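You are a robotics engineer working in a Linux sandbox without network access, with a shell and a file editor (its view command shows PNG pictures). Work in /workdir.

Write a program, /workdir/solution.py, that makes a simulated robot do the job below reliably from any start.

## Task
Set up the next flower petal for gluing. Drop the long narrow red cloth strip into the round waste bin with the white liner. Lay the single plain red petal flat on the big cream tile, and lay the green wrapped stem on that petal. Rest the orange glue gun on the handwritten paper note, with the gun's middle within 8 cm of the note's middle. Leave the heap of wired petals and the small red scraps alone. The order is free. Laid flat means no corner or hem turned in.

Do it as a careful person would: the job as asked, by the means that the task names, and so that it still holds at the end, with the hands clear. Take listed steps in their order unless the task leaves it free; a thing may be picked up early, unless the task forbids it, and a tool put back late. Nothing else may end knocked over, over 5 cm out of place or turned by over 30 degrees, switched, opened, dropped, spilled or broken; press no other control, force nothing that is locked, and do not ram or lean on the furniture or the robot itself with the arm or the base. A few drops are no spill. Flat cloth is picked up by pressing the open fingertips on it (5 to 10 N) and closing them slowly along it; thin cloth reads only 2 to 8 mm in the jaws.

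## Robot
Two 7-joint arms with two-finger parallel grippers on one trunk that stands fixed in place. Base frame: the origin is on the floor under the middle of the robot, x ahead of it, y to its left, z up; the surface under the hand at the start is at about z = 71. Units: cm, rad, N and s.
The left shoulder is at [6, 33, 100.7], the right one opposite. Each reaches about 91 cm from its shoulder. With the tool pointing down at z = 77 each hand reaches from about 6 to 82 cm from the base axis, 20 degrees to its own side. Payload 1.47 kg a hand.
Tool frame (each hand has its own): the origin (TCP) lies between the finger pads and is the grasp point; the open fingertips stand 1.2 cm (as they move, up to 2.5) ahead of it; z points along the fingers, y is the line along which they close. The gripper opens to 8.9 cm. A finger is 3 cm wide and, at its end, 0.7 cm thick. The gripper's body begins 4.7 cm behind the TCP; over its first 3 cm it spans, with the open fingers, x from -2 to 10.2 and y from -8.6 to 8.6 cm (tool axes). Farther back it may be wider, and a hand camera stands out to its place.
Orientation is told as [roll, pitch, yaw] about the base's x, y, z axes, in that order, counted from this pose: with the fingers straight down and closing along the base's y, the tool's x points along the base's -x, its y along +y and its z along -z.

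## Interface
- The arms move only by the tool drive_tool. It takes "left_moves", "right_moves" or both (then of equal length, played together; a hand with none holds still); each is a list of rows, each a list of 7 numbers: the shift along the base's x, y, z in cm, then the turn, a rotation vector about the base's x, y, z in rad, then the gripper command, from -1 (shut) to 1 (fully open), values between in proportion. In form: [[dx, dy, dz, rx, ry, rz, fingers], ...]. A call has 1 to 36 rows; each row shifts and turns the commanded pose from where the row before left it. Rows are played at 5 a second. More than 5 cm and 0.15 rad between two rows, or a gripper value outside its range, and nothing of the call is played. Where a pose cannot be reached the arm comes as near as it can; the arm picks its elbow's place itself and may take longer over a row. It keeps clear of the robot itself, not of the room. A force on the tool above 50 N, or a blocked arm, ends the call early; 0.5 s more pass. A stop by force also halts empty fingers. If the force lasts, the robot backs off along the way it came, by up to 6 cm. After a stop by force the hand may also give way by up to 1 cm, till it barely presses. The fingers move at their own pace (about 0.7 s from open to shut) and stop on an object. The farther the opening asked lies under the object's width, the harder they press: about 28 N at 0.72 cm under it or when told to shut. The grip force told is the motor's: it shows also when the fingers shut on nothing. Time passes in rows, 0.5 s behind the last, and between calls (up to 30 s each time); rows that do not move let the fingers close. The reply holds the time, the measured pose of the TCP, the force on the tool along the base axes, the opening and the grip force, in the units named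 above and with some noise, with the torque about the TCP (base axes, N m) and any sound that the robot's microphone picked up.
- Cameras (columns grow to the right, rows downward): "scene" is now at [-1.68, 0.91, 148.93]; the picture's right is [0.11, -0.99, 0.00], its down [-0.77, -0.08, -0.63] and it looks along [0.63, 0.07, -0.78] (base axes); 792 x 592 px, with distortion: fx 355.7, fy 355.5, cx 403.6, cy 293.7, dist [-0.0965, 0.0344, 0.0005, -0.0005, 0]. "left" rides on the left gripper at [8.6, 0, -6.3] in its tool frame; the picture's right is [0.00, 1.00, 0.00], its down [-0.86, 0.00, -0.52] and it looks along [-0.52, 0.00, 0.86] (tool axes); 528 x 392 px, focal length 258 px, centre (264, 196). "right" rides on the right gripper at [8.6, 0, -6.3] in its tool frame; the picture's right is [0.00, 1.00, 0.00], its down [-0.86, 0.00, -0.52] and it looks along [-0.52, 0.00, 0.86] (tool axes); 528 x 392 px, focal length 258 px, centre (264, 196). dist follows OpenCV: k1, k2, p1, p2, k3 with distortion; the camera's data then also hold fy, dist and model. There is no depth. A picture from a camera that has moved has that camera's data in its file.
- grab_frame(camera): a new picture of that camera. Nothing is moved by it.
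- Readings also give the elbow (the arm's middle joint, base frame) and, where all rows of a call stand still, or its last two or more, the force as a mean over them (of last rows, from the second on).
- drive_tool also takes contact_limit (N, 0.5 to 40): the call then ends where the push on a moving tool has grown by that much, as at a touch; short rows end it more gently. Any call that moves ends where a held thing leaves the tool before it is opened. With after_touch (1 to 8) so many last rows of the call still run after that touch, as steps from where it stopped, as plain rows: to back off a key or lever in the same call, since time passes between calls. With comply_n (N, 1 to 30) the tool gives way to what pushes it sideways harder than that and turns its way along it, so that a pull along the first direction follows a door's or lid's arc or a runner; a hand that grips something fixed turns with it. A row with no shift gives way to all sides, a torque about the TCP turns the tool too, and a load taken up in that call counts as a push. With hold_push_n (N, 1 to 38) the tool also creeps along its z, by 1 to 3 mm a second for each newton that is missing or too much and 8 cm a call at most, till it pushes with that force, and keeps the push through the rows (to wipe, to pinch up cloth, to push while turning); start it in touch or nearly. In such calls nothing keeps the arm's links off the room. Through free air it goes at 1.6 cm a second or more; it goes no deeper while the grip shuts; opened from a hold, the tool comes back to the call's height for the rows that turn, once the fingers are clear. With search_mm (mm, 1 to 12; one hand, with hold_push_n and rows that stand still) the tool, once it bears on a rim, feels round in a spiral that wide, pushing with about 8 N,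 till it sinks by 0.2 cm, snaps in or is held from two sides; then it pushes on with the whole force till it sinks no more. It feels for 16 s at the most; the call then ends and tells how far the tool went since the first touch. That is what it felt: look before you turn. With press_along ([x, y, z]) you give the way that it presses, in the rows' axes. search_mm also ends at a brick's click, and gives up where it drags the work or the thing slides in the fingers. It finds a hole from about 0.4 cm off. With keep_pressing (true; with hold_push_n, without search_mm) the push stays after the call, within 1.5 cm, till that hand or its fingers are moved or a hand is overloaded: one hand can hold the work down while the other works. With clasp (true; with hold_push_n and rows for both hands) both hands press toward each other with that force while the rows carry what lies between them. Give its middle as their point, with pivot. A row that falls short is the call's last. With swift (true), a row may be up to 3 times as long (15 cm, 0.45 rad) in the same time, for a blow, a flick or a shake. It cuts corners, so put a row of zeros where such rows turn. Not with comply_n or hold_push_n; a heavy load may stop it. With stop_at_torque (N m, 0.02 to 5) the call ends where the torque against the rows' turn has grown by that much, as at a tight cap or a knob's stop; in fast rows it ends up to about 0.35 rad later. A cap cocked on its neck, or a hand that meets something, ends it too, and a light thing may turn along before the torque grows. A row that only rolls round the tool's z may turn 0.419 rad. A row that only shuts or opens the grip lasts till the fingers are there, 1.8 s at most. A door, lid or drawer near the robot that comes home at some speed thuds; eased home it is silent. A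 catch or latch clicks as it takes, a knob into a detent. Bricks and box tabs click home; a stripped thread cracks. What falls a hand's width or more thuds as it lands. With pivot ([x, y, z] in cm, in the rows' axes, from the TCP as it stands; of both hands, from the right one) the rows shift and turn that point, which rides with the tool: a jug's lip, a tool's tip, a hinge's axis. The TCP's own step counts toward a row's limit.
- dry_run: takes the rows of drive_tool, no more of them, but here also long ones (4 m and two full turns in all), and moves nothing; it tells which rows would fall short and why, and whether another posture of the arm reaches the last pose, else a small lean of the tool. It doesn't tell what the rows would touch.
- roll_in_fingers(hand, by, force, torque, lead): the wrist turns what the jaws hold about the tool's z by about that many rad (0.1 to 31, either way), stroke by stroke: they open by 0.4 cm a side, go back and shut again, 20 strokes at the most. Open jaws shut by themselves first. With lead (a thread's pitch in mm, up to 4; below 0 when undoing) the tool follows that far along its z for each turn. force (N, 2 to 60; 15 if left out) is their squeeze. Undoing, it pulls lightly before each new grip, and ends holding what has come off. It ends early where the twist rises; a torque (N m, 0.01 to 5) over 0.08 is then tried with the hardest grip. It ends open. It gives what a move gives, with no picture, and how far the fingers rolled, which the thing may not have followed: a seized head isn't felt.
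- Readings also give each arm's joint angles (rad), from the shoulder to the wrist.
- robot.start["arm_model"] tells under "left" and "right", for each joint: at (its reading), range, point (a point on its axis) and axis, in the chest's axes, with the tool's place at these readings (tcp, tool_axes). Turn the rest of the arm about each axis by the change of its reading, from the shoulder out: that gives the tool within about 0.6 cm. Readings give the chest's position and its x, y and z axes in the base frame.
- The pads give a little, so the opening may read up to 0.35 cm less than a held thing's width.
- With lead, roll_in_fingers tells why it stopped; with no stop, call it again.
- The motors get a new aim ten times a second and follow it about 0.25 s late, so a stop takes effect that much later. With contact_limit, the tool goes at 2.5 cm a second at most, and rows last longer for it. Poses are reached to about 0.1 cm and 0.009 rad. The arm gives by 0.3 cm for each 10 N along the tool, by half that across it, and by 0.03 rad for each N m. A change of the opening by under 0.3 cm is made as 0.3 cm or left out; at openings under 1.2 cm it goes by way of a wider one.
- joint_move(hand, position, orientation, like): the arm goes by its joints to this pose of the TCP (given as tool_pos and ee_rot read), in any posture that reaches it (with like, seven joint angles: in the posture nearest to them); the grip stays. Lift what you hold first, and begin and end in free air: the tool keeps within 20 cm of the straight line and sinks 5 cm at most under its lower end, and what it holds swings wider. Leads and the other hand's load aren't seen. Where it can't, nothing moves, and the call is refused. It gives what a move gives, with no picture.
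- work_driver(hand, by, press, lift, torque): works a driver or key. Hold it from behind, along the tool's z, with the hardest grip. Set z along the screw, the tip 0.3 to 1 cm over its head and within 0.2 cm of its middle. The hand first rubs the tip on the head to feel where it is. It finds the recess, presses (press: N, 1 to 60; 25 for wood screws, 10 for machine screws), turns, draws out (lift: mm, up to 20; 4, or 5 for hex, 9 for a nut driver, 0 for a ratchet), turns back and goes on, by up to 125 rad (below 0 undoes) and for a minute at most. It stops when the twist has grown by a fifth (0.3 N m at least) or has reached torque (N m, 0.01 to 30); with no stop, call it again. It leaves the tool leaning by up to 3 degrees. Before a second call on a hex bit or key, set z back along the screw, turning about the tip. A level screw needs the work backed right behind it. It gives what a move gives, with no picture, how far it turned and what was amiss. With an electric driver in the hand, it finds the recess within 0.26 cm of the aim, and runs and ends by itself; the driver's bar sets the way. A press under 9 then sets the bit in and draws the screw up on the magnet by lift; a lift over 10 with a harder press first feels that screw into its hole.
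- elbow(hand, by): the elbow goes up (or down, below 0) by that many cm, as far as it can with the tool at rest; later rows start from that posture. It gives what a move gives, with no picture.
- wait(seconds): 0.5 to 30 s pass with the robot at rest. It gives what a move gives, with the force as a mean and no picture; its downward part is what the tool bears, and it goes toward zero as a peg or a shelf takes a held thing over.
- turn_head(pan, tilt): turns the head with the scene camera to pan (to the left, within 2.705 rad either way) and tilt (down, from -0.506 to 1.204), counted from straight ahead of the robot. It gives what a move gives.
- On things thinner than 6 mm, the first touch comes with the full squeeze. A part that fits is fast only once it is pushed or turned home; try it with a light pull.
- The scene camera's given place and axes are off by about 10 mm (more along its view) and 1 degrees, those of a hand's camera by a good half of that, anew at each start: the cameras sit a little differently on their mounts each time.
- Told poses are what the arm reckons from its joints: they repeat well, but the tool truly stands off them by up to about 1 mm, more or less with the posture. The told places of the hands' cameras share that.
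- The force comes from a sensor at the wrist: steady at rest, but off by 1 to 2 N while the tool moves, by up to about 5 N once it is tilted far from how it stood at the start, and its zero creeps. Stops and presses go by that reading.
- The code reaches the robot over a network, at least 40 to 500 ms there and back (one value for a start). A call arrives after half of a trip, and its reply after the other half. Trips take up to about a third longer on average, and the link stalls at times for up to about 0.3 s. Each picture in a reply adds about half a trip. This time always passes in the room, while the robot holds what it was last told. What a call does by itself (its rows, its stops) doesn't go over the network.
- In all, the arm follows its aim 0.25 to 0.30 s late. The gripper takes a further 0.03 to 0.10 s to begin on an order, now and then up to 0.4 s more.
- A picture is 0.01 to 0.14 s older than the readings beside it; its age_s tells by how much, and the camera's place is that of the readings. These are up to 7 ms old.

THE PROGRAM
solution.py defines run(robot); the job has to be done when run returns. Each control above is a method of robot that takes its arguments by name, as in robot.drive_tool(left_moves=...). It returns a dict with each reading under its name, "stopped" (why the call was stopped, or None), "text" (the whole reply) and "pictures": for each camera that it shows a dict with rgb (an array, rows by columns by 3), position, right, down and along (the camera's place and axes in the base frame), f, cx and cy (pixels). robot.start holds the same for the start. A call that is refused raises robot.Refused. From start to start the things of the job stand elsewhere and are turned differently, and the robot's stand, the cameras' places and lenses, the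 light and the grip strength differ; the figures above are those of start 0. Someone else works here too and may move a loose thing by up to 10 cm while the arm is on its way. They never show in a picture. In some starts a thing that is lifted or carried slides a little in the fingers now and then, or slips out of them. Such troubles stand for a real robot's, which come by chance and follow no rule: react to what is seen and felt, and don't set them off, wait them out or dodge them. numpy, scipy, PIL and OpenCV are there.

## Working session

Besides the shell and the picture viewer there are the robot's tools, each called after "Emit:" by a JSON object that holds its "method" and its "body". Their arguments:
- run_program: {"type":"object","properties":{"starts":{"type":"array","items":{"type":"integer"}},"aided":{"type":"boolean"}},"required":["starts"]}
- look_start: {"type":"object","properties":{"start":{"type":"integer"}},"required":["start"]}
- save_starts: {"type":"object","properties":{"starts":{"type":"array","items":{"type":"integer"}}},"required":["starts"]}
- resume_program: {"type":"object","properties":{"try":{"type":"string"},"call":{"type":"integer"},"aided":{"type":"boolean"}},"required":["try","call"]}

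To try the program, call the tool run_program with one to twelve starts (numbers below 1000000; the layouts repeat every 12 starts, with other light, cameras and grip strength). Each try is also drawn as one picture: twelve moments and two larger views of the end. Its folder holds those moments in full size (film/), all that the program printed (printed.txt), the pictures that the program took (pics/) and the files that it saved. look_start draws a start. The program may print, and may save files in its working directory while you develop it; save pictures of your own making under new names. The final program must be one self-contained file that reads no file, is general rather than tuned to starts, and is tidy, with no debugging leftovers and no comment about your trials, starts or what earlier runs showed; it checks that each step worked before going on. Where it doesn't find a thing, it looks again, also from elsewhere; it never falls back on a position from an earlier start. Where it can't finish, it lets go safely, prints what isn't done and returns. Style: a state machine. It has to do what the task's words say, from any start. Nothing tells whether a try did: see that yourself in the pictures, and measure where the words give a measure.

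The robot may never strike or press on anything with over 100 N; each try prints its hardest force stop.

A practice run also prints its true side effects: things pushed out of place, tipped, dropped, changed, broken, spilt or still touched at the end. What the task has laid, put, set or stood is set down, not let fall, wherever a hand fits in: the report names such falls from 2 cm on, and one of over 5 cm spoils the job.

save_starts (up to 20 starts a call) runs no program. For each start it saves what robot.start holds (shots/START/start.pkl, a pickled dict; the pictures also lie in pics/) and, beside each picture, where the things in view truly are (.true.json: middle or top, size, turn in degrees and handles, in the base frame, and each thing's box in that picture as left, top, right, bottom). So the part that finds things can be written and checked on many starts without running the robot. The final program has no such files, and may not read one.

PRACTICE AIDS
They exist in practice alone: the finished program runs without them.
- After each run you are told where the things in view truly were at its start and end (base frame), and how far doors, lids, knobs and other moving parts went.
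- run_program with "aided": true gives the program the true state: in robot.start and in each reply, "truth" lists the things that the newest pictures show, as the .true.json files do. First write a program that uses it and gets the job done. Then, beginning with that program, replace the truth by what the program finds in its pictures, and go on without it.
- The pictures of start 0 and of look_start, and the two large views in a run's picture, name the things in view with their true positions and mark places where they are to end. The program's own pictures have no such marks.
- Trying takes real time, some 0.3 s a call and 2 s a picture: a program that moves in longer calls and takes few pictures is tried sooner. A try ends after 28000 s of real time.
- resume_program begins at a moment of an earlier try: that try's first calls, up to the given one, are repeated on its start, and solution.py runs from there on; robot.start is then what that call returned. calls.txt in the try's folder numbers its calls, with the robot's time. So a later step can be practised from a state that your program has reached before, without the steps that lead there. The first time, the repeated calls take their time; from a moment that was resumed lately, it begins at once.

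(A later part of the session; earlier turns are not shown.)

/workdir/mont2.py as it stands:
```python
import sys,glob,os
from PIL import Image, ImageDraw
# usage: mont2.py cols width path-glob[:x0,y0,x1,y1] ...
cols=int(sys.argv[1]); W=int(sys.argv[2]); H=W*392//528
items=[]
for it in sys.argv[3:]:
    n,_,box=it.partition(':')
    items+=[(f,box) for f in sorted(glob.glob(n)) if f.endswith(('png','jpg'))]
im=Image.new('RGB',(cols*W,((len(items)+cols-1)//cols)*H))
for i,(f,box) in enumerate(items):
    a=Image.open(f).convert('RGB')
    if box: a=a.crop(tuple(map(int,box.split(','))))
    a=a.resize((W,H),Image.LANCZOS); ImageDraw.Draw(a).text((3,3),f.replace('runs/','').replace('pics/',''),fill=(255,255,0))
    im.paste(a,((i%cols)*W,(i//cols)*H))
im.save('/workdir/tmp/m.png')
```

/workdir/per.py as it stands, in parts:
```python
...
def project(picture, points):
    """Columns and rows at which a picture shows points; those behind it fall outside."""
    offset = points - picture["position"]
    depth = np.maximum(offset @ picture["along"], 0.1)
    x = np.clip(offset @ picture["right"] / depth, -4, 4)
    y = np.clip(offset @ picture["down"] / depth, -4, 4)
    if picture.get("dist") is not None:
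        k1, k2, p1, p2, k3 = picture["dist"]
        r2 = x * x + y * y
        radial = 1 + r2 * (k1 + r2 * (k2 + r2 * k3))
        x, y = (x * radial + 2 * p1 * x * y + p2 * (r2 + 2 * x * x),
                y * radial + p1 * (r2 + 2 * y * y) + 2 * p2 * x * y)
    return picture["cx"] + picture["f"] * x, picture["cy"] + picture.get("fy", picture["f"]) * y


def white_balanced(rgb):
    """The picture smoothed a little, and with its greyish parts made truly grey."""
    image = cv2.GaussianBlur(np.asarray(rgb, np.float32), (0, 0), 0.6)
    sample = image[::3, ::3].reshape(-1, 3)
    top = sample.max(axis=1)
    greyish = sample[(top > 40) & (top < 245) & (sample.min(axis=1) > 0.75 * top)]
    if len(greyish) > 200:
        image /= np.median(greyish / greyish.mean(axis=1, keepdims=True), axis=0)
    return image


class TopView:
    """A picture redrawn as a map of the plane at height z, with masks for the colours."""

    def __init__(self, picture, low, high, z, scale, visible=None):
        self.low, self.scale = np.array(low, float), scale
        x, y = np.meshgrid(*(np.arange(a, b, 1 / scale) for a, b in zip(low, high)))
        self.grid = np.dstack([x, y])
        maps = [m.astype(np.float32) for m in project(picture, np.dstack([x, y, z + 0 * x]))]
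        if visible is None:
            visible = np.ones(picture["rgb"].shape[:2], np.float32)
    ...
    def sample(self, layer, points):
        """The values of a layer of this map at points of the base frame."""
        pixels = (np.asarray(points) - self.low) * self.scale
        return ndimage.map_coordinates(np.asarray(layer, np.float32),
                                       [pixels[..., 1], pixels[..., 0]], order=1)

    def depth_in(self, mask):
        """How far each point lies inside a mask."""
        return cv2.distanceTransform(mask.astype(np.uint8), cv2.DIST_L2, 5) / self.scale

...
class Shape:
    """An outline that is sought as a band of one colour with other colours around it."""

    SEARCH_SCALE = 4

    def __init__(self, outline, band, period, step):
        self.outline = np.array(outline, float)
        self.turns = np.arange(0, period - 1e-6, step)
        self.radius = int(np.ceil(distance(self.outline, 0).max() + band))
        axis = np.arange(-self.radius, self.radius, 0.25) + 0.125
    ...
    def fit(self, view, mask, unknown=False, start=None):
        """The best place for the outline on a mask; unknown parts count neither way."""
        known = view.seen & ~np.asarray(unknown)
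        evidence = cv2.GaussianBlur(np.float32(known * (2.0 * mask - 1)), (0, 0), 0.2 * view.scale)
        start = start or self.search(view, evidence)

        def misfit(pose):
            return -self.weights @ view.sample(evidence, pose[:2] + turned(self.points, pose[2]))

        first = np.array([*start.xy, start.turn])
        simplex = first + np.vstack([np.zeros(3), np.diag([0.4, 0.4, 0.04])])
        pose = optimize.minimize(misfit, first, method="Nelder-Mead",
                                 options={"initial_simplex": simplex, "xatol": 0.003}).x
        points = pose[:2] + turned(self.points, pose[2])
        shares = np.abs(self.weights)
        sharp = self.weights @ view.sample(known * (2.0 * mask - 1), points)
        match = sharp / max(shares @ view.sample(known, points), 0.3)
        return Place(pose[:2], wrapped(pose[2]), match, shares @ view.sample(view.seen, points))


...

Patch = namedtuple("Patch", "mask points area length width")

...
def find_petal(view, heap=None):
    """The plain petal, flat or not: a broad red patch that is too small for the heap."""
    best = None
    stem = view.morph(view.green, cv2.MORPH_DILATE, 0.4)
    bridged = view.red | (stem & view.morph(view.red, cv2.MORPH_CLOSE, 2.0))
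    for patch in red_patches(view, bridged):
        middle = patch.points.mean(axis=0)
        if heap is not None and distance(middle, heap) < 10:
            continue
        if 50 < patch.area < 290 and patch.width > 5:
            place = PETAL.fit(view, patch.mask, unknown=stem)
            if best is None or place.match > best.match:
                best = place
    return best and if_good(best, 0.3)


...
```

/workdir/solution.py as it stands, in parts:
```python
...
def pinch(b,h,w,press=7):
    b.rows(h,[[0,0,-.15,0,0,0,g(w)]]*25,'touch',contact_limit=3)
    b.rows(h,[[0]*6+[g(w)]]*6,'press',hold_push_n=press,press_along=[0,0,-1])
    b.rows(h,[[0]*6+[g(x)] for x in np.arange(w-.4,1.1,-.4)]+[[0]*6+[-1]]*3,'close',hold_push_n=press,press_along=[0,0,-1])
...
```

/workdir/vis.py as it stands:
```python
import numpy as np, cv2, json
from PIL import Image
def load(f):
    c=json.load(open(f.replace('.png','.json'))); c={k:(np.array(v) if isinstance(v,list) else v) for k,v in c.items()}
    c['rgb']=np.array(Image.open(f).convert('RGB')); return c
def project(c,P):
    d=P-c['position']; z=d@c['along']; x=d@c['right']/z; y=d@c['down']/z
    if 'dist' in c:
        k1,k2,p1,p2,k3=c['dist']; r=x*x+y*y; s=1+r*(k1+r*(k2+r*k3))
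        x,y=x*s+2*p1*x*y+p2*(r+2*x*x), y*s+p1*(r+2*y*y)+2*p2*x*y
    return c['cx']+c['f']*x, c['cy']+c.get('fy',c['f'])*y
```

Emit:
{"method": "run_program", "body": {"starts": [0,6], "aided": true}}

```text
start 0: the program ran to its end; ended at 50 s after 26 calls; force stops 0; side effects: none; picture: runs/007_start0/film.png
truly, at the start (base frame, cm): cloth strip middle [69.1, 18.3, 72.9], its own corners [[77.2, 21.2, 72.9], [60.6, 16.8, 72.8], [61.0, 15.4, 72.7], [77.6, 19.7, 72.8]], 100% lying open; waste bin middle [61.2, -24.2, 61.8], turned -90.0 degrees; plain petal middle [30.9, 35.0, 71.2], its own corners [[24.2, 39.7, 71.0], [21.7, 32.0, 71.0], [35.8, 28.3, 71.0], [38.0, 39.8, 71.0]], 100% lying open; work tile top [73.8, 27.0, 72.7], turned -90.0 degrees; wrapped flower stem middle [35.2, 15.1, 72.0], turned 149.0 degrees; hot glue gun middle [36.1, -5.3, 72.3], turned -66.0 degrees; handwritten note middle [31.0, -25.0, 71.0], its own corners [[22.5, -15.5, 71.0], [24.4, -34.5, 71.0], [39.7, -35.6, 71.0], [37.7, -14.5, 71.0]], 100% lying open; glue gun switch middle [35.5, -0.9, 73.7], turned to 12.0 degrees (shut -12.0, open 12.0); glue gun trigger middle [34.5, -4.6, 72.3], turned to -0.0 degrees (shut 0.0, open 22.0); cloth offcut middle [62.9, -10.9, 72.1], its own corners [[61.1, -11.6, 72.0], [64.6, -11.2, 72.0], [64.7, -10.1, 72.0], [61.2, -10.5, 72.0]], 100% lying open; cloth offcut middle [62.2, -4.2, 72.1], its own corners [[61.1, -5.8, 72.0], [63.4, -4.2, 72.1], [63.3, -2.7, 72.0], [61.0, -4.3, 72.0]], 100% lying open; cloth offcut middle [62.5, -2.1, 72.1], its own corners [[61.0, -2.9, 72.0], [63.8, -2.5, 72.1], [63.9, -1.2, 72.0], [61.1, -1.7, 72.0]], 100% lying open; cloth offcut middle [64.3, -7.4, 72.1], its own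 corners [[63.7, -8.3, 72.0], [65.9, -7.5, 72.1], [65.0, -6.5, 72.1], [62.8, -7.3, 72.0]], 100% lying open; cloth offcut middle [64.3, -5.1, 72.1], its own corners [[63.1, -5.3, 72.1], [65.6, -6.5, 72.2], [65.5, -4.9, 72.2], [63.0, -3.7, 72.0]], 100% lying open; cloth offcut middle [65.8, -5.1, 72.2], its own corners [[64.5, -5.7, 72.2], [66.7, -5.7, 72.2], [67.2, -4.5, 72.2], [65.0, -4.5, 72.2]], 100% lying open; glue stick in the gun middle [26.5, 5.8, 72.3], slid to 0.0 (shut 0.0, open 9.0)
truly, at the end (base frame, cm): cloth strip middle [62.1, -27.2, 52.5], its own corners [[68.1, -22.7, 53.3], [55.3, -26.3, 53.4], [54.7, -26.7, 52.1], [68.1, -22.7, 51.8]], 48% lying open; waste bin middle [61.2, -24.2, 61.8], turned -90.0 degrees; plain petal middle [30.9, 35.0, 71.2], its own corners [[24.2, 39.7, 71.0], [21.7, 32.0, 71.0], [35.8, 28.3, 71.0], [38.0, 39.8, 71.0]], 100% lying open; work tile top [73.8, 27.0, 72.7], turned -90.0 degrees; wrapped flower stem middle [35.2, 15.1, 72.0], turned 149.0 degrees; hot glue gun middle [36.1, -5.3, 72.3], turned -66.0 degrees; handwritten note middle [31.0, -25.0, 71.0], its own corners [[22.5, -15.5, 71.0], [24.4, -34.5, 71.0], [39.7, -35.6, 71.0], [37.7, -14.5, 71.0]], 100% lying open; cloth offcut middle [62.9, -10.9, 72.1], its own corners [[61.1, -11.6, 72.0], [64.6, -11.2, 72.0], [64.7, -10.1, 72.0], [61.2, -10.5, 72.0]], 100% lying open; marker cap middle [74.0, -18.0, 71.6], turned -159.0 degrees; cloth marker middle [76.2, -23.8, 71.5], turned -159.0 degrees; cloth offcut middle [64.3, -7.4, 72.1], its own corners [[63.7, -8.3, 72.0], [65.9, -7.5, 72.1], [65.0, -6.5, 72.1], [62.8, -7.3, 72.0]], 100% lying open; cloth offcut middle [66.0, -6.6, 72.1], its own corners [[66.1, -7.9, 72.0], [67.2, -5.6, 72.1], [65.9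, -5.3, 72.1], [64.8, -7.6, 72.0]], 100% lying open; cloth offcut middle [64.3, -5.1, 72.1], its own corners [[63.1, -5.3, 72.1], [65.6, -6.5, 72.2], [65.5, -4.9, 72.2], [63.0, -3.7, 72.0]], 100% lying open; cloth offcut middle [65.8, -5.1, 72.2], its own corners [[64.5, -5.7, 72.2], [66.7, -5.7, 72.2], [67.2, -4.5, 72.2], [65.0, -4.5, 72.2]], 100% lying open; cloth offcut middle [67.3, -5.5, 72.0], its own corners [[65.9, -4.3, 72.0], [67.3, -6.7, 72.0], [68.8, -6.6, 72.0], [67.4, -4.2, 72.0]], 100% lying open; cloth offcut middle [62.2, -4.2, 72.1], its own corners [[61.1, -5.8, 72.0], [63.4, -4.2, 72.1], [63.3, -2.7, 72.0], [61.0, -4.3, 72.0]], 100% lying open
truly, parts that move: glue gun switch turns from -12 (shut) to 12 (open) degrees: 12 at the start, 12 to 12 on the way, 12 at the end; glue gun trigger turns from 0 (shut) to 22 (open) degrees: -0 at the start, -0 to -0 on the way, -0 at the end; glue stick in the gun slides from 0 (shut) to 90 (open) mm: 0 at the start, 0 to 0 on the way, 0 at the end
r 76.78948886844114 tilt 0.3995222212927791
[ 0.34  0.18 -0.92]
hover [61.57, 15.25, 84.57] [0.0, 0.401, -2.66] F [-0.3, -0.3, 0.2] 3.48 0.0 None
low [64.73, 17.3, 77.15] [0.002, 0.398, -2.651] F [-0.1, -0.5, 0.3] 3.48 0.0 None
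touch [64.74, 17.31, 75.5] [0.002, 0.396, -2.651] F [0.1, -0.3, 1.3] 3.48 0.0 stopped in row 14 (right hand)
press [64.76, 17.36, 75.48] [0.002, 0.4, -2.651] F [-1.8, -2.9, 7.6] 3.52 0.9 None
close [64.87, 17.41, 75.49] [0.0, 0.405, -2.655] F [-1.3, -1.8, 6.8] 0.15 6.2 None
lift [61.69, 15.25, 88.89] [-0.002, 0.391, -2.655] F [0.0, -0.3, 0.6] 0.12 28.0 None
{'name': 'cloth strip', 'centre': [64.9, 15.9, 84.1], 'corners': [[70.2, 15.9, 78.4], [70.0, 17.3, 78.4], [58.0, 16.2, 85.6], [57.6, 14.8, 86.0]], 'top_z': 86.8, 'own_corners': [[70.0, 17.3, 78.4], [58.0, 16.2, 85.6], [57.6, 14.8, 86.0], [70.2, 15.9, 78.4]], 'lies_open': 0.78}
back [54.99, -4.96, 91.95] [-0.004, 0.003, -2.656] F [-0.2, 0.4, -0.1] 0.12 28.3 None
over [61.12, -24.17, 91.95] [-0.002, 0.004, -2.658] F [0.0, 0.2, 0.4] 0.12 27.9 None
down [61.31, -24.12, 76.97] [-0.002, 0.003, -2.656] F [0.1, 0.0, 0.5] 0.12 27.6 None
up [61.22, -24.23, 87.97] [-0.002, 0.004, -2.659] F [-0.1, -0.1, 0.1] 4.95 0.1 None

start 6: the program ran to its end; ended at 39 s after 26 calls; force stops 0; side effects: none; picture: runs/007_start6/film.png
truly, at the start (base frame, cm): cloth strip middle [79.1, 13.2, 72.9], its own corners [[87.2, 16.2, 72.9], [70.6, 11.8, 72.8], [71.0, 10.4, 72.7], [87.6, 14.7, 72.8]], 100% lying open; waste bin middle [71.2, -29.2, 61.8], turned -90.0 degrees; plain petal middle [40.9, 30.0, 71.2], its own corners [[34.2, 34.7, 71.0], [31.7, 27.0, 71.0], [45.8, 23.3, 71.0], [48.0, 34.8, 71.0]], 100% lying open; work tile top [83.8, 22.0, 72.7], turned -90.0 degrees; wrapped flower stem middle [38.3, 8.8, 72.0], turned -155.0 degrees; hot glue gun middle [45.0, -11.1, 72.3], turned -19.0 degrees; handwritten note middle [41.0, -30.0, 71.0], its own corners [[32.4, -20.5, 71.0], [34.4, -39.5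, 71.0], [49.7, -40.6, 71.0], [47.7, -19.5, 71.0]], 100% lying open; glue gun switch middle [41.3, -8.6, 73.7], turned to 12.0 degrees (shut -12.0, open 12.0); glue gun trigger middle [43.4, -11.9, 72.3], turned to -0.0 degrees (shut 0.0, open 22.0); glue stick in the gun middle [30.3, -10.8, 72.3], slid to 0.0 (shut 0.0, open 9.0); stem wire middle [70.3, 43.2, 72.1], turned -4.0 degrees; stem wire middle [70.0, 44.1, 72.1], turned -5.0 degrees; stem wire middle [70.3, 43.8, 72.1], turned -5.0 degrees; stem wire middle [69.0, 45.6, 72.1], turned -7.0 degrees; stem wire middle [71.1, 43.5, 72.1], turned -4.0 degrees; stem wire middle [68.9, 45.9, 72.1], turned -7.0 degrees
truly, at the end (base frame, cm): cloth strip middle [71.4, -27.0, 52.6], its own corners [[78.1, -30.4, 51.8], [64.3, -28.4, 51.8], [64.2, -28.7, 53.3], [78.1, -30.4, 53.3]], 45% lying open; waste bin middle [71.2, -29.2, 61.8], turned -90.0 degrees; plain petal middle [40.9, 30.0, 71.2], its own corners [[34.2, 34.7, 71.0], [31.7, 27.0, 71.0], [45.8, 23.3, 71.0], [48.0, 34.8, 71.0]], 100% lying open; work tile top [83.8, 22.0, 72.7], turned -90.0 degrees; wrapped flower stem middle [38.3, 8.8, 72.0], turned -155.0 degrees; hot glue gun middle [45.0, -11.1, 72.3], turned -19.0 degrees; handwritten note middle [41.0, -30.0, 71.0], its own corners [[32.4, -20.5, 71.0], [34.4, -39.5, 71.0], [49.7, -40.6, 71.0], [47.7, -19.5, 71.0]], 100% lying open; cloth offcut middle [72.9, -15.9, 72.1], its own corners [[71.1, -16.7, 72.0], [74.6, -16.2, 72.0], [74.7, -15.1, 72.0], [71.2, -15.5, 72.0]], 100% lying open; marker cap middle [84.0, -23.0, 71.6], turned -159.0 degrees; cloth marker middle [86.2, -28.8, 71.5], turned -159.0 degrees; cloth offcut middle [74.3, -12.4, 72.1], its own corners [[73.6, -13.3, 72.0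], [75.9, -12.5, 72.1], [75.0, -11.5, 72.1], [72.8, -12.4, 72.0]], 100% lying open; cloth offcut middle [76.0, -11.6, 72.1], its own corners [[76.1, -12.9, 72.0], [77.2, -10.6, 72.1], [75.9, -10.3, 72.1], [74.8, -12.6, 72.0]], 100% lying open; cloth offcut middle [74.3, -10.1, 72.1], its own corners [[73.1, -10.4, 72.1], [75.6, -11.5, 72.2], [75.5, -9.9, 72.2], [73.0, -8.7, 72.0]], 100% lying open; cloth offcut middle [75.8, -10.1, 72.2], its own corners [[74.5, -10.7, 72.2], [76.7, -10.7, 72.2], [77.2, -9.5, 72.2], [75.0, -9.5, 72.2]], 100% lying open; cloth offcut middle [77.3, -10.5, 72.0], its own corners [[75.9, -9.3, 72.0], [77.3, -11.7, 72.0], [78.8, -11.6, 72.0], [77.4, -9.2, 72.0]], 100% lying open; cloth offcut middle [72.2, -9.2, 72.1], its own corners [[71.1, -10.8, 72.0], [73.4, -9.2, 72.1], [73.3, -7.7, 72.0], [71.0, -9.3, 72.0]], 100% lying open
truly, parts that move: glue gun switch turns from -12 (shut) to 12 (open) degrees: 12 at the start, 12 to 12 on the way, 12 at the end; glue gun trigger turns from 0 (shut) to 22 (open) degrees: -0 at the start, -0 to -0 on the way, -0 at the end; glue stick in the gun slides from 0 (shut) to 90 (open) mm: 0 at the start, 0 to 0 on the way, 0 at the end
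r 81.71809904182486 tilt 0.6235499564465844
[ 0.53  0.24 -0.81]
hover [71.08, 9.88, 84.58] [-0.002, 0.621, -2.725] F [0.1, 0.0, -0.3] 3.44 0.1 None
low [74.0, 11.83, 77.09] [0.004, 0.62, -2.714] F [-0.7, -0.2, -0.8] 3.44 0.1 None
touch [74.09, 11.88, 75.51] [0.002, 0.621, -2.714] F [0.0, 0.2, 0.5] 3.44 0.0 stopped in row 14 (right hand)
press [74.12, 11.91, 75.5] [0.002, 0.627, -2.714] F [-3.9, -1.7, 7.5] 3.48 0.7 None
close [74.36, 11.72, 75.5] [0.0, 0.635, -2.719] F [-1.3, -2.6, 7.2] 0.16 16.1 None
lift [71.07, 9.9, 88.78] [0.002, 0.616, -2.718] F [0.0, 0.1, -0.2] 0.16 8.2 None
{'name': 'cloth strip', 'centre': [74.9, 10.1, 83.8], 'corners': [[80.0, 9.1, 78.0], [80.1, 10.6, 78.0], [67.9, 11.0, 86.4], [67.6, 9.7, 85.8]], 'top_z': 86.6, 'own_corners': [[80.1, 10.6, 78.0], [67.9, 11.0, 86.4], [67.6, 9.7, 85.8], [80.0, 9.1, 78.0]], 'lies_open': 0.78}
back [54.92, -4.93, 92.01] [0.0, -0.005, -2.717] F [0.1, 0.3, -0.2] 0.16 7.5 None
over [71.37, -29.27, 91.98] [0.0, -0.005, -2.717] F [-0.4, 0.6, -0.1] 0.16 7.9 None
down [71.14, -29.21, 77.06] [0.0, -0.005, -2.717] F [0.1, 0.2, 0.0] 0.16 8.0 None
up [71.18, -29.18, 87.83] [0.0, -0.007, -2.718] F [-0.1, 0.3, -1.0] 4.96 0.2 None
```

```bash
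cd /workdir; python3 mont2.py 5 396 'runs/007_start6/pics/*.png'
```

```text
(no output)
```

View /workdir/tmp/m.png

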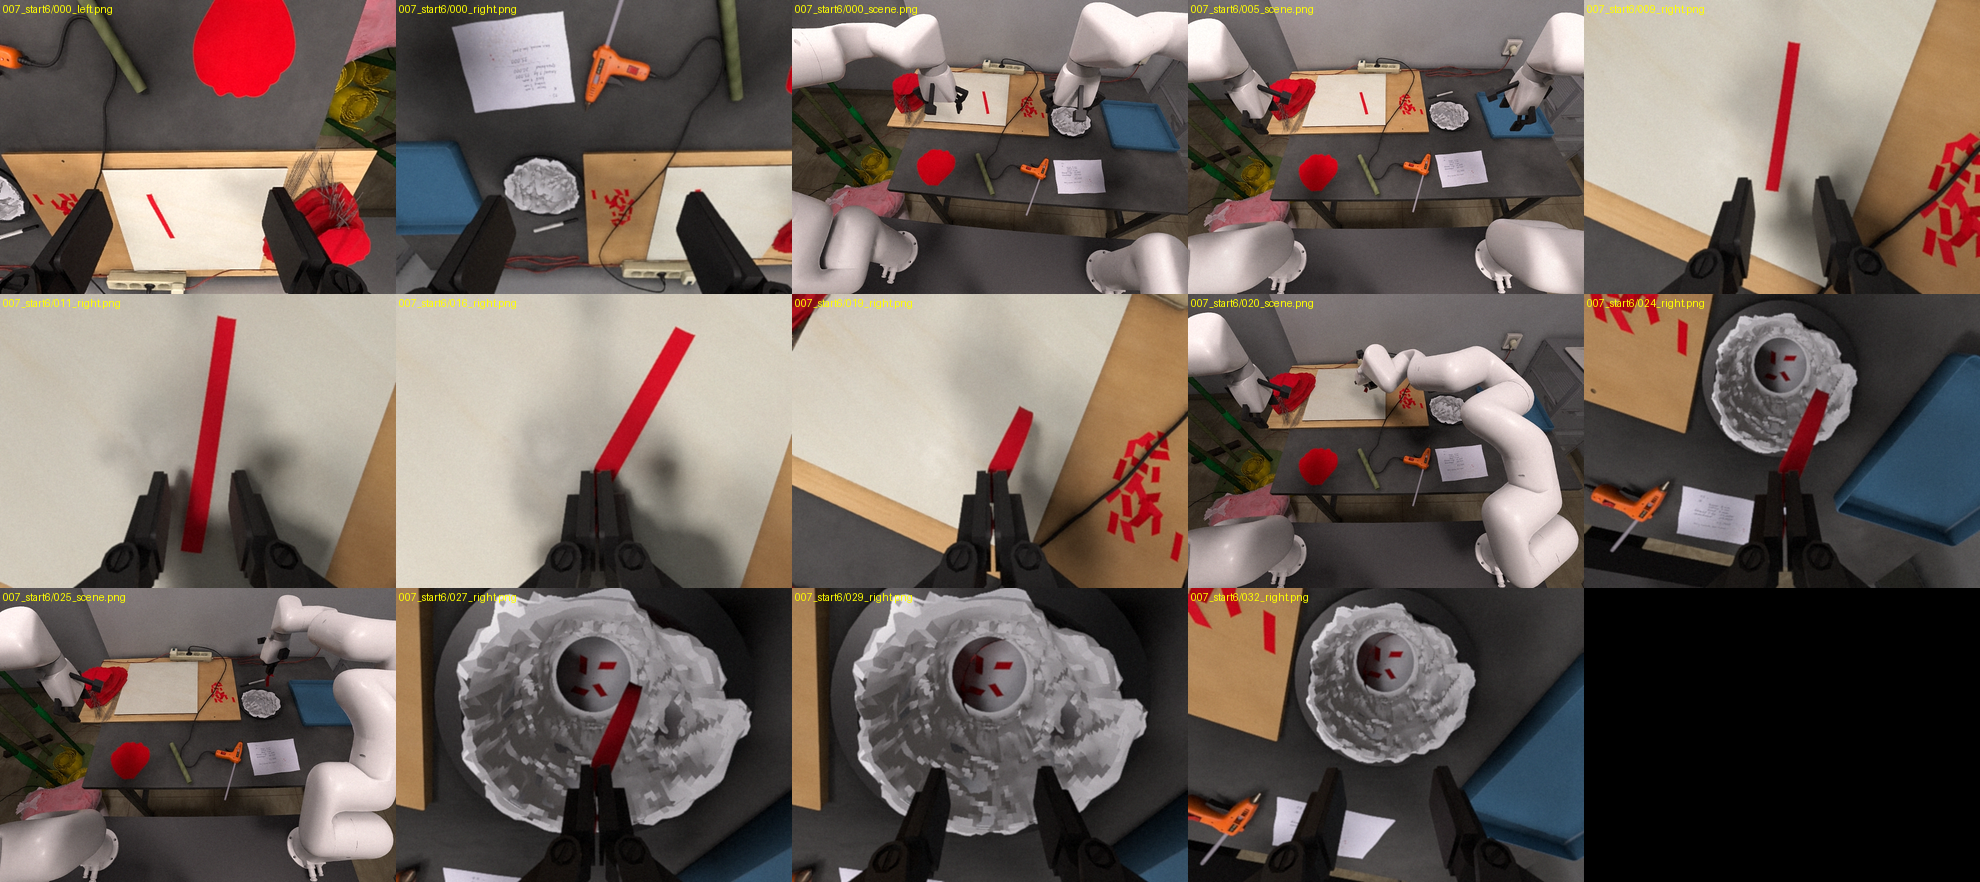

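```bash
cd /workdir && cat e3.py; ls runs; grep -h -i "petal\|variant\|lies" runs/003_start*/printed.txt | cut -c1-330 | head -30
```

```text
def yawmove(b,h,p,yaw,w=None,step=4,astep=.13,**k):
    cur=b.last[h+'_ee_rot'][2]; prev=b.yaw[h]; cur=prev+(cur-prev+np.pi)%(2*np.pi)-np.pi
    b.yaw[h]=yaw
    return b.move(h,p,None,w,step,astep,turn=yaw-cur,**k)
def r2(a): return np.array([[np.cos(a),-np.sin(a)],[np.sin(a),np.cos(a)]])
def run(robot):
    b=B(robot); b.yaw={'left':0,'right':0}
    b.show=lambda h,tag='': tag and print(tag,b.last[h+'_tool_pos'],'F',b.last[h+'_contact_force'],'M',b.last[h+'_moment'],b.last[h+'_finger_gap'],b.last[h+'_grasp_force'],str(b.last.get('stopped'))[:30])
    yawmove(b,'right',[28,-58,102],-np.pi/2)
    yawmove(b,'left',[28,58,102],np.pi/2)
    robot.turn_head(pan=0,tilt=0.95); b.pic('scene')
    gun=b.C('hot glue gun'); ps=np.radians(b.truth['hot glue gun']['yaw']); note=b.C('handwritten note'); T=b.C('work tile'); bn=b.C('waste bin'); stem=b.C('wrapped flower stem')
    G=np.array([-4.3,3.3]); E=np.array([-4.35,9]); best=None
    S=np.array([[x,-4.25] for x in np.arange(-24,7,1.)])
    for d in np.radians(np.arange(-90,91,5)):
        for o in [(0,0)]+[(2.5*np.cos(a),2.5*np.sin(a)) for a in np.arange(8)*np.pi/4]:
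            c=note[:2]+o; P=c+S@r2(ps+d).T
            if (P[:,0]<19).any() or ((P[:,0]>T[0]-27)&(P[:,1]>T[1]-43)).any() or (np.linalg.norm(P-bn[:2],axis=1)<12.5).any() or ((P[:,0]>T[0]-30)&(P[:,1]<T[1]-67)).any(): continue
            cost=abs(d)*8+np.linalg.norm(c+r2(ps+d)@E-gun[:2]-r2(ps)@E)+.5*np.linalg.norm(o)
            if best is None or cost<best[0]: best=(cost,d,c)
    _,d,c=best
    yaw=ps+np.pi/2; yaw+=np.pi*np.round((-2.8-yaw-d/2)/np.pi)
    gp=gun[:2]+r2(ps)@G; fp=c+r2(ps+d)@G
    print('turn',round(np.degrees(d)),'to',c,'yaw',round(yaw,2))
    for y in (-np.pi/2,-1.5*np.pi):
        yawmove(b,'right',[*gun[:2],89],y); b.pic('right')
    yawmove(b,'right',[*gp,87],yaw,w=5.6); b.pic('right')
    b.move('right',[*gp,77.5]); b.pic('right')
    b.move('right',[*gp,71.5+2.5],step=.5,contact_limit=4,tag='down')
    b.rows('right',[[0]*6+[g(3.8)]]+[[0]*6+[-1]]*2,tag='shut')
    b.move('right',[*gp,77.5],step=1,tag='lift'); b.pic('right'); b.pic('scene'); t=b.truth['hot glue gun']; print('  held',t['centre'],t['yaw'],t['tilt'],t['foot_top_z'])
    yawmove(b,'right',[*fp,77.5],yaw+d,step=1.5,astep=.07,tag='over'); b.pic('right')
    b.move('right',[*fp,73],step=.4,contact_limit=4,tag='set')
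    b.rows('right',[[0]*6+[g(5)]]*2)
    b.move('right',[*fp,88],step=2); b.pic('right')
    yawmove(b,'right',[28,-58,102],-np.pi/2); b.pic('scene')
    t=b.truth['wrapped flower stem']; print('  stem moved',b.C('wrapped flower stem')-stem)
    a=np.radians(t['yaw']); a+=np.pi*np.round((2.8-a)/np.pi)
    yawmove(b,'left',[*t['centre'][:2],90],a); b.pic('left')
    yawmove(b,'left',[*b.C('plain petal')[:2],90],np.pi); b.pic('left')
    yawmove(b,'left',[T[0]-14,T[1]-6,95],np.pi/2); b.pic('left')
002_start0
003_start0
003_start1
003_start10
003_start3
004_start1
004_start2
004_start3
004_start7
004_start8
004_start9
005_start14
005_start15
005_start19
005_start21
005_start23
006_start0
006_start6
006_start9
007_start0
007_start6
  PETAL closed [29.9, 35.1, 71.1] top 71.4 open 1.0 [[23.4, 40.0, 71.0], [20.6, 32.4, 71.0], [34.6, 28.2, 71.0], [37.1, 39.7, 71.0]]
  PETAL lifted [29.8, 35.1, 71.2] top 71.4 open 1.0 [[23.3, 40.0, 71.0], [20.5, 32.4, 71.0], [34.6, 28.2, 71.0], [37.1, 39.7, 71.0]]
  PETAL low [29.8, 35.1, 71.2] top 71.4 open 1.0 [[23.3, 40.0, 71.0], [20.5, 32.4, 71.0], [34.6, 28.2, 71.0], [37.1, 39.7, 71.0]]
  PETAL touch [29.8, 35.1, 71.2] top 71.4 open 1.0 [[23.3, 40.0, 71.0], [20.5, 32.4, 71.0], [34.6, 28.2, 71.0], [37.1, 39.7, 71.0]]
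  PETAL opened [29.8, 35.1, 71.2] top 71.4 open 1.0 [[23.3, 40.0, 71.0], [20.5, 32.4, 71.0], [34.6, 28.2, 71.0], [37.1, 39.7, 71.0]]
  PETAL end [29.8, 35.1, 71.2] top 71.4 open 1.0 [[23.3, 40.0, 71.0], [20.5, 32.4, 71.0], [34.6, 28.2, 71.0], [37.1, 39.7, 71.0]]
  PETAL later [29.8, 35.1, 71.2] top 71.4 open 1.0 [[23.3, 40.0, 71.0], [20.5, 32.4, 71.0], [34.6, 28.2, 71.0], [37.1, 39.7, 71.0]]
  PETAL closed [31.0, 30.0, 72.1] top 75.9 open 0.76 [[26.8, 31.9, 75.9], [22.1, 27.5, 72.2], [36.4, 25.0, 71.1], [37.8, 34.1, 71.3]]
  PETAL lifted [31.1, 30.0, 85.0] top 89.1 open 0.74 [[26.4, 32.9, 88.9], [23.0, 26.4, 86.4], [36.5, 25.6, 83.1], [37.7, 33.8, 83.9]]
  PETAL low [67.0, 22.1, 74.1] top 78.0 open 0.77 [[62.4, 24.7, 78.0], [58.3, 19.0, 74.7], [72.5, 17.4, 72.7], [73.6, 26.0, 72.9]]
  PETAL touch [67.0, 22.0, 73.8] top 77.7 open 0.76 [[62.6, 24.0, 77.7], [58.2, 19.3, 73.9], [72.5, 17.2, 72.8], [73.7, 26.1, 72.8]]
  PETAL opened [66.8, 22.0, 73.0] top 73.8 open 1.0 [[60.0, 26.2, 73.6], [57.9, 18.5, 72.8], [72.2, 15.6, 73.1], [73.6, 27.2, 72.8]]
  PETAL end [66.8, 22.1, 73.1] top 74.3 open 1.0 [[60.1, 26.3, 74.2], [57.8, 18.7, 72.9], [72.1, 15.8, 72.7], [73.6, 27.2, 72.7]]
  PETAL later [66.8, 22.1, 73.1] top 74.3 open 1.0 [[60.1, 26.3, 74.2], [57.8, 18.7, 72.9], [72.1, 15.8, 72.7], [73.6, 27.2, 72.7]]
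  PETAL closed [31.5, 29.9, 71.1] top 71.4 open 1.0 [[25.0, 34.8, 71.0], [22.2, 27.2, 71.0], [36.2, 23.0, 71.0], [38.8, 34.5, 71.0]]
  PETAL lifted [31.5, 29.9, 71.2] top 71.5 open 1.0 [[25.0, 34.8, 71.0], [22.2, 27.2, 71.0], [36.2, 23.0, 71.0], [38.7, 34.5, 71.0]]
  PETAL low [31.5, 29.9, 71.2] top 71.5 open 1.0 [[25.0, 34.8, 71.0], [22.2, 27.2, 71.0], [36.2, 23.0, 71.0], [38.7, 34.5, 71.0]]
  PETAL touch [31.5, 29.9, 71.2] top 71.5 open 1.0 [[25.0, 34.8, 71.0], [22.2, 27.2, 71.0], [36.2, 23.0, 71.0], [38.7, 34.5, 71.0]]
  PETAL opened [31.5, 29.9, 71.2] top 71.5 open 1.0 [[25.0, 34.8, 71.0], [22.2, 27.2, 71.0], [36.2, 23.0, 71.0], [38.7, 34.5, 71.0]]
  PETAL end [31.5, 29.9, 71.2] top 71.5 open 1.0 [[25.0, 34.8, 71.0], [22.2, 27.2, 71.0], [36.2, 23.0, 71.0], [38.7, 34.5, 71.0]]
  PETAL later [31.5, 29.9, 71.2] top 71.5 open 1.0 [[25.0, 34.8, 71.0], [22.2, 27.2, 71.0], [36.2, 23.0, 71.0], [38.7, 34.5, 71.0]]
  PETAL closed [31.2, 24.9, 72.0] top 75.4 open 0.87 [[24.7, 28.9, 72.7], [22.8, 21.9, 74.8], [36.1, 19.5, 71.4], [38.1, 28.5, 71.0]]
  PETAL lifted [31.0, 25.1, 84.3] top 87.4 open 0.73 [[24.7, 29.2, 85.8], [22.2, 22.1, 86.7], [35.4, 20.9, 80.8], [37.8, 28.1, 82.5]]
  PETAL low [66.8, 17.0, 74.0] top 77.5 open 0.84 [[60.4, 21.0, 75.0], [58.2, 14.3, 76.6], [71.5, 11.4, 72.7], [73.7, 20.6, 72.7]]
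  PETAL touch [66.9, 17.0, 73.8] top 77.7 open 0.85 [[60.5, 20.9, 74.8], [58.6, 14.2, 76.8], [71.6, 11.3, 72.8], [73.8, 20.7, 72.7]]
  PETAL opened [66.8, 17.4, 72.8] top 73.2 open 1.0 [[60.1, 22.0, 72.7], [57.7, 14.3, 72.7], [71.9, 10.8, 72.7], [73.8, 22.4, 72.8]]
  PETAL end [66.8, 17.4, 72.9] top 73.5 open 1.0 [[60.0, 22.0, 72.7], [57.6, 14.3, 72.7], [71.8, 10.9, 72.8], [73.8, 22.2, 72.9]]
  PETAL later [66.8, 17.4, 72.9] top 73.5 open 1.0 [[60.0, 22.0, 72.7], [57.6, 14.3, 72.7], [71.8, 10.9, 72.8], [73.8, 22.2, 72.9]]
```

```bash
cd /workdir && cat e2.py | cut -c1-260
```

```text
def pt(b,tag):
    b.pic('left'); t=b.truth['plain petal']; print('  PETAL',tag,t['centre'],'top',t['top_z'],'open',t['lies_open'],t['own_corners'])
def run(robot):
    b=B(robot); b.show=lambda h,tag='': tag and print(tag,b.last['time'],b.last[h+'_tool_pos'],b.last[h+'_contact_force'],b.last[h+'_finger_gap'],b.last[h+'_grasp_force'],str(b.last.get('stopped'))[:30])
    v={40.06:0,41.73:1,41.64:2,49.62:3}[robot.start['left_tool_pos'][0]]
    pet=b.C('plain petal'); tile=b.C('work tile')
    yaw,off,w=[(np.pi/2,0,3),(np.pi,0,3),(np.pi,3.5,3),(np.pi/2,0,2)][v]
    b.move('right',[35,-45,100],down(-np.pi/2))
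    b.move('left',[45,30,95],down(np.pi/2))
    b.move('left',pet+[0,0,15],down(yaw),w=w)
    q=pet+[off,0,0]
    b.move('left',q+[0,0,tip(w)+.6])
    b.move('left',q+[0,0,tip(w)-1],step=0.15,contact_limit=3,tag='touch')
    b.rows('left',[[0]*6+[g(w)]]*4+[[0]*6+[g(x)] for x in np.arange(w-.4,1.1,-.4)]+[[0]*6+[-1]]*3,hold_push_n=7,tag='close'); pt(b,'closed')
    b.move('left',b.pos('left')+[0,0,14],step=2,tag='lift'); pt(b,'lifted'); b.pic('scene')
    T=tile+[-7+off,0,0]
    b.move('left',T+[-off*2,0,14],step=3)
    b.move('left',T+[0,0,3.4],step=1); pt(b,'low')
    b.move('left',T+[0,0,1.5],step=.15,contact_limit=3,tag='touch'); pt(b,'touch')
    b.rows('left',[[0]*6+[-1]]*3+[[0]*6+[g(x)] for x in np.arange(1.3,w+1.5,.4)],hold_push_n=4,tag='open'); pt(b,'opened')
    b.move('left',b.pos('left')+[0,0,3],step=1)
    b.move('left',b.pos('left')+[0,0,12]); pt(b,'end')
    robot.wait(seconds=10); pt(b,'later')
```

```bash
cd /workdir && cat > src/a_head.py <<'EOF'
"""Set up the next flower petal for gluing.

A state machine surveys the bench with the head camera, picks the first step that is
not done, aims with a hand camera, does the step, checks it and surveys again.
The order is strip, glue gun, petal, stem. Units are cm, rad and N, in the base frame.
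"""
import itertools
from collections import Counter, namedtuple

import cv2
import numpy as np
from scipy import ndimage, optimize
from scipy.spatial.transform import Rotation

# The robot.
SHOULDER = np.array([6.0, 33.0])    # the left one; the right one is opposite
UPRIGHT_REACH = 70.0                # from a shoulder, with the fingers straight down
LEANING_REACH = 84.0
PLATFORM_X = 16.0                   # front edge of the plate that the arms stand on
FULL_OPENING = 8.88
FINGER_WIDTH = 3.0
PARKED_JOINTS = [-0.1, -0.4, 0.0, 2.27, 0.0, 1.26, -1.68]

# The bench.
BENCH_CORNERS = (14, -62), (108, 62)
TABLE_Z = 71.0
TILE_Z = 72.7
CLEAR_Z = 88.0                      # a hand at this height is clear of everything
TILE_SIDE = 38.0
BIN_RADIUS = 10.6
LINER_RADIUS = 8.8

# The things, each in its own axes about its middle.
STEM_LENGTH = 19.5
STEM_WIDTH = 2.1
PETAL_OUTLINE = [                   # x runs to the scalloped edge
    (0.3, -8.2), (-2.8, -7.2), (-8.8, -3.2), (-9.0, 0.9), (-7.4, 3.4), (-4.3, 6.3), (-1.2, 7.9),
    (1.7, 8.4), (2.8, 8.1), (4.2, 6.8), (7.6, 4.5), (8.1, 3.3), (8.1, 0.0), (7.3, -1.6),
    (7.9, -3.6), (6.3, -4.8), (5.5, -6.6), (3.4, -7.8)]
PETAL_GRIP = (3.5, 0.0)
GUN_OUTLINE = [                     # the orange shell; x runs along the barrel to the nozzle
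    (-5.8, 4.0), (-5.3, 4.45), (-3.3, 4.45), (-2.75, 4.0), (-2.7, -0.8), (-2.1, -2.2),
    (0.5, -2.7), (3.7, -3.6), (3.7, -5.1), (0.5, -5.7), (-6.2, -5.7), (-6.2, -3.1),
    (-5.45, -1.7)]
GUN_STICK = [(x, -4.25) for x in np.linspace(-23.3, -6.2, 12)]
GUN_GRIP = (-4.3, 3.3)              # low on the handle, away from the trigger and the switch
GUN_THICKNESS = 2.6
HANDLE_WIDTH = 3.0

STEPS = {
    "strip": "drop the strip into the bin",
    "gun": "rest the glue gun on the note",
    "petal": "lay the petal flat on the tile",
    "stem": "lay the stem on the petal",
}
ATTEMPTS_PER_STEP = 6
MOST_SETBACKS = 25


class Setback(Exception):
    """Something went wrong that a fresh look and another attempt may mend."""


# ---------------------------------------------------------------- geometry

def heading(angle):
    return np.array([np.cos(angle), np.sin(angle)])


def bearing(vector):
    return float(np.arctan2(vector[1], vector[0]))


def turned(points, angle):
    cos, sin = np.cos(angle), np.sin(angle)
    return np.asarray(points, float) @ np.array([[cos, sin], [-sin, cos]])


def wrapped(angle, period=2 * np.pi):
    return (angle + period / 2) % period - period / 2


def distance(a, b):
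    return np.linalg.norm(np.subtract(a, b), axis=-1)


def rectangle(length, width):
    return np.array([(-1, -1), (1, -1), (1, 1), (-1, 1)]) * (length / 2, width / 2)


def circle(radius, count):
    return radius * heading(np.arange(count) * 2 * np.pi / count).T


class Place(namedtuple("Place", "xy turn match", defaults=(1.0,))):
    """Where a thing lies, and how well it matched there."""

    def to_base(self, points):
        return self.xy + turned(points, self.turn)

    def to_own(self, points):
        return turned(np.subtract(points, self.xy), -self.turn)


EOF
cat > src/b_see.py <<'EOF'
# ---------------------------------------------------------------- seeing

def project(picture, points):
    """Columns and rows at which a picture shows points; those behind it fall outside."""
    offset = points - picture["position"]
    depth = np.maximum(offset @ picture["along"], 0.1)
    x = np.clip(offset @ picture["right"] / depth, -4, 4)
    y = np.clip(offset @ picture["down"] / depth, -4, 4)
    if picture.get("dist") is not None:
        k1, k2, p1, p2, k3 = picture["dist"]
        r2 = x * x + y * y
        radial = 1 + r2 * (k1 + r2 * (k2 + r2 * k3))
        x, y = (x * radial + 2 * p1 * x * y + p2 * (r2 + 2 * x * x),
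                y * radial + p1 * (r2 + 2 * y * y) + 2 * p2 * x * y)
    return picture["cx"] + picture["f"] * x, picture["cy"] + picture.get("fy", picture["f"]) * y


def white_balanced(rgb):
    """The picture smoothed a little, and with its greyish parts made truly grey."""
    image = cv2.GaussianBlur(np.asarray(rgb, np.float32), (0, 0), 0.6)
    sample = image[::3, ::3].reshape(-1, 3)
    top = sample.max(axis=1)
    greyish = sample[(top > 40) & (top < 245) & (sample.min(axis=1) > 0.75 * top)]
    if len(greyish) > 200:
        image /= np.median(greyish / greyish.mean(axis=1, keepdims=True), axis=0)
    return image


class TopView:
    """A picture redrawn as a map of the plane at height z, with masks for the colours."""

    def __init__(self, picture, low, high, z, scale):
        self.picture, self.low, self.high, self.z, self.scale = picture, low, high, z, scale
        x, y = np.meshgrid(*(np.arange(a, b, 1 / scale) for a, b in zip(low, high)))
        self.grid = np.dstack([x, y])
        maps = [m.astype(np.float32) for m in project(picture, np.dstack([x, y, z + 0 * x]))]
        visible = picture.get("visible", np.ones(picture["rgb"].shape[:2], np.float32))
        self.seen = cv2.remap(visible, *maps, cv2.INTER_LINEAR) > 0.99
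        self.rgb = cv2.remap(white_balanced(picture["rgb"]), *maps, cv2.INTER_LINEAR,
                             borderMode=cv2.BORDER_REPLICATE)
        r, g, b = np.moveaxis(self.rgb + 4, 2, 0)
        least, most = self.rgb.min(axis=2) + 4, self.rgb.max(axis=2) + 4
        white = np.percentile(least[self.seen], 98) if self.seen.any() else 255
        self.red = self.seen & (g < 0.52 * r) & (g - b < 0.1 * r) & (r > 60)
        self.orange = self.seen & (g < 0.67 * r) & (g - b > 0.13 * r) & (b < 0.42 * r) & (r > 90)
        self.green = self.seen & (g > 0.97 * r) & (g < 1.35 * r) & (b < 0.85 * g) & (g > 35)
        self.coloured = self.seen & (least < 0.76 * most)
        self.pale = self.seen & ~self.coloured & (least > 0.58 * white)

    def renewed(self, picture):
        """The same map drawn from another picture."""
        return TopView(picture, self.low, self.high, self.z, self.scale)

    def disc(self, radius):
        size = 2 * int(round(radius * self.scale)) + 1
        return cv2.getStructuringElement(cv2.MORPH_ELLIPSE, (size, size))

    def grown(self, mask, radius):
        return cv2.dilate(mask.astype(np.uint8), self.disc(radius)) > 0

    def closed(self, mask, radius):
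        return ~self.grown(~self.grown(mask, radius), radius)

    def opened(self, mask, radius):
        return ~self.closed(~mask, radius)

    def area(self, mask):
        return mask.sum() / self.scale ** 2

    def depth_in(self, mask):
        """How far each point lies inside a mask."""
        return cv2.distanceTransform(mask.astype(np.uint8), cv2.DIST_L2, 5) / self.scale

    def polygon(self, corners):
        pixels = np.round((corners - self.low) * self.scale).astype(np.int32)
        return cv2.fillPoly(np.zeros(self.seen.shape, np.uint8), [pixels], 1) > 0

    def sample(self, layer, points):
        """The values of a layer of this map at points of the base frame."""
        pixels = (np.asarray(points) - self.low) * self.scale
        return ndimage.map_coordinates(np.asarray(layer, np.float32),
                                       [pixels[..., 1], pixels[..., 0]], order=1)

    def cord(self):
        """Thin grey lines that are darker than what lies on both sides of them."""
        grey = cv2.GaussianBlur(self.rgb.max(axis=2), (0, 0), 0.12 * self.scale)
        beside = cv2.morphologyEx(grey, cv2.MORPH_CLOSE, self.disc(0.8))
        return self.seen & (grey < 0.75 * beside - 3)


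class Shape:
    """An outline that is sought as a band of one colour with other colours around it."""

    SEARCH_SCALE = 4

    def __init__(self, outline, band, period, step):
        self.outline = np.array(outline, float)
        self.turns = np.arange(0, period - 1e-6, step)
        self.radius = int(np.ceil(distance(self.outline, 0).max() + band))
        axis = np.arange(-self.radius, self.radius, 0.25) + 0.125
        points = np.dstack(np.meshgrid(axis, axis)).reshape(-1, 2)
        contour = self.outline.astype(np.float32)
        depth = np.array([cv2.pointPolygonTest(contour, tuple(p), True) for p in points])
        near = np.abs(depth) < band
        inside = depth[near] > 0
        self.points = points[near]
        self.weights = np.where(inside, 0.5 / inside.sum(), -0.5 / (~inside).sum())

    def kernel(self, turn):
        half = self.radius * self.SEARCH_SCALE
        pixels = np.round(turned(self.points, turn) * self.SEARCH_SCALE).astype(int) + half
        kernel = np.zeros((2 * half + 1, 2 * half + 1), np.float32)
        np.add.at(kernel, (pixels[:, 1], pixels[:, 0]), self.weights)
        return kernel

    def search(self, view, evidence):
        """The best [x, y, turn] on a coarse grid."""
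        stride = view.scale // self.SEARCH_SCALE
        coarse = evidence[::stride, ::stride]
        found = []
        for turn in self.turns:
            scores = cv2.filter2D(coarse, -1, self.kernel(turn), borderType=cv2.BORDER_CONSTANT)
            _, score, _, pixel = cv2.minMaxLoc(scores)
            found.append((score, *(view.low + np.array(pixel) / self.SEARCH_SCALE), turn))
        return np.array(max(found)[1:])

    def fit(self, view, mask, least_match, unknown=False):
        """The best place for the outline on a mask, or None; unknown parts count neither way."""
        known = view.seen & ~np.asarray(unknown)
        sharp = np.float32(known * (2.0 * mask - 1))
        soft = cv2.GaussianBlur(sharp, (0, 0), 0.2 * view.scale)

        def points_at(pose):
            return pose[:2] + turned(self.points, pose[2])

        first = self.search(view, soft)
        simplex = first + np.vstack([np.zeros(3), np.diag([0.4, 0.4, 0.04])])
        pose = optimize.minimize(lambda p: -self.weights @ view.sample(soft, points_at(p)), first,
                                 method="Nelder-Mead",
                                 options={"initial_simplex": simplex, "xatol": 0.003}).x
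        known_share = np.abs(self.weights) @ view.sample(known, points_at(pose))
        match = self.weights @ view.sample(sharp, points_at(pose)) / max(known_share, 0.4)
        return Place(pose[:2], wrapped(pose[2]), match) if match >= least_match else None


GUN = Shape(GUN_OUTLINE, 1.2, 2 * np.pi, 0.12)
PETAL = Shape(PETAL_OUTLINE, 1.2, 2 * np.pi, 0.15)
STEM = Shape(rectangle(STEM_LENGTH, STEM_WIDTH), 1.0, np.pi, 0.07)
NOTE = Shape(rectangle(20.0, 15.3), 1.8, np.pi, 0.1)
TILE = Shape(rectangle(TILE_SIDE, TILE_SIDE), 3.5, np.pi / 2, 0.08)
LINER = Shape(circle(LINER_RADIUS, 24), 2.5, 0.1, 0.1)

Patch = namedtuple("Patch", "mask points area length width")


def patches(view, mask):
    """The larger patches of a mask, bridged where a cord might cross them."""
    labels, count = ndimage.label(view.grown(mask, 0.5))
    for label in range(1, count + 1):
        own = mask & (labels == label)
        if view.area(own) > 7:
            points = view.grid[own]
            length = max(cv2.minAreaRect(points.astype(np.float32))[1])
            width = 2 * view.depth_in(view.closed(own, 0.5)).max()
            yield Patch(own, points, view.area(own), length, width)


def find_gun(view):
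    return GUN.fit(view, view.orange, 0.5)


def find_stem(view):
    return STEM.fit(view, view.green, 0.45, unknown=view.cord() & ~view.green)


def find_tile(view):
    return TILE.fit(view, view.pale, 0.5, unknown=view.red | view.green)


def find_bin(view):
    """The bin: a pale disc that, unlike the note, has no corners."""
    return LINER.fit(view, view.closed(view.opened(view.pale, 0.15), 1.2), 0.55)


def find_note(view):
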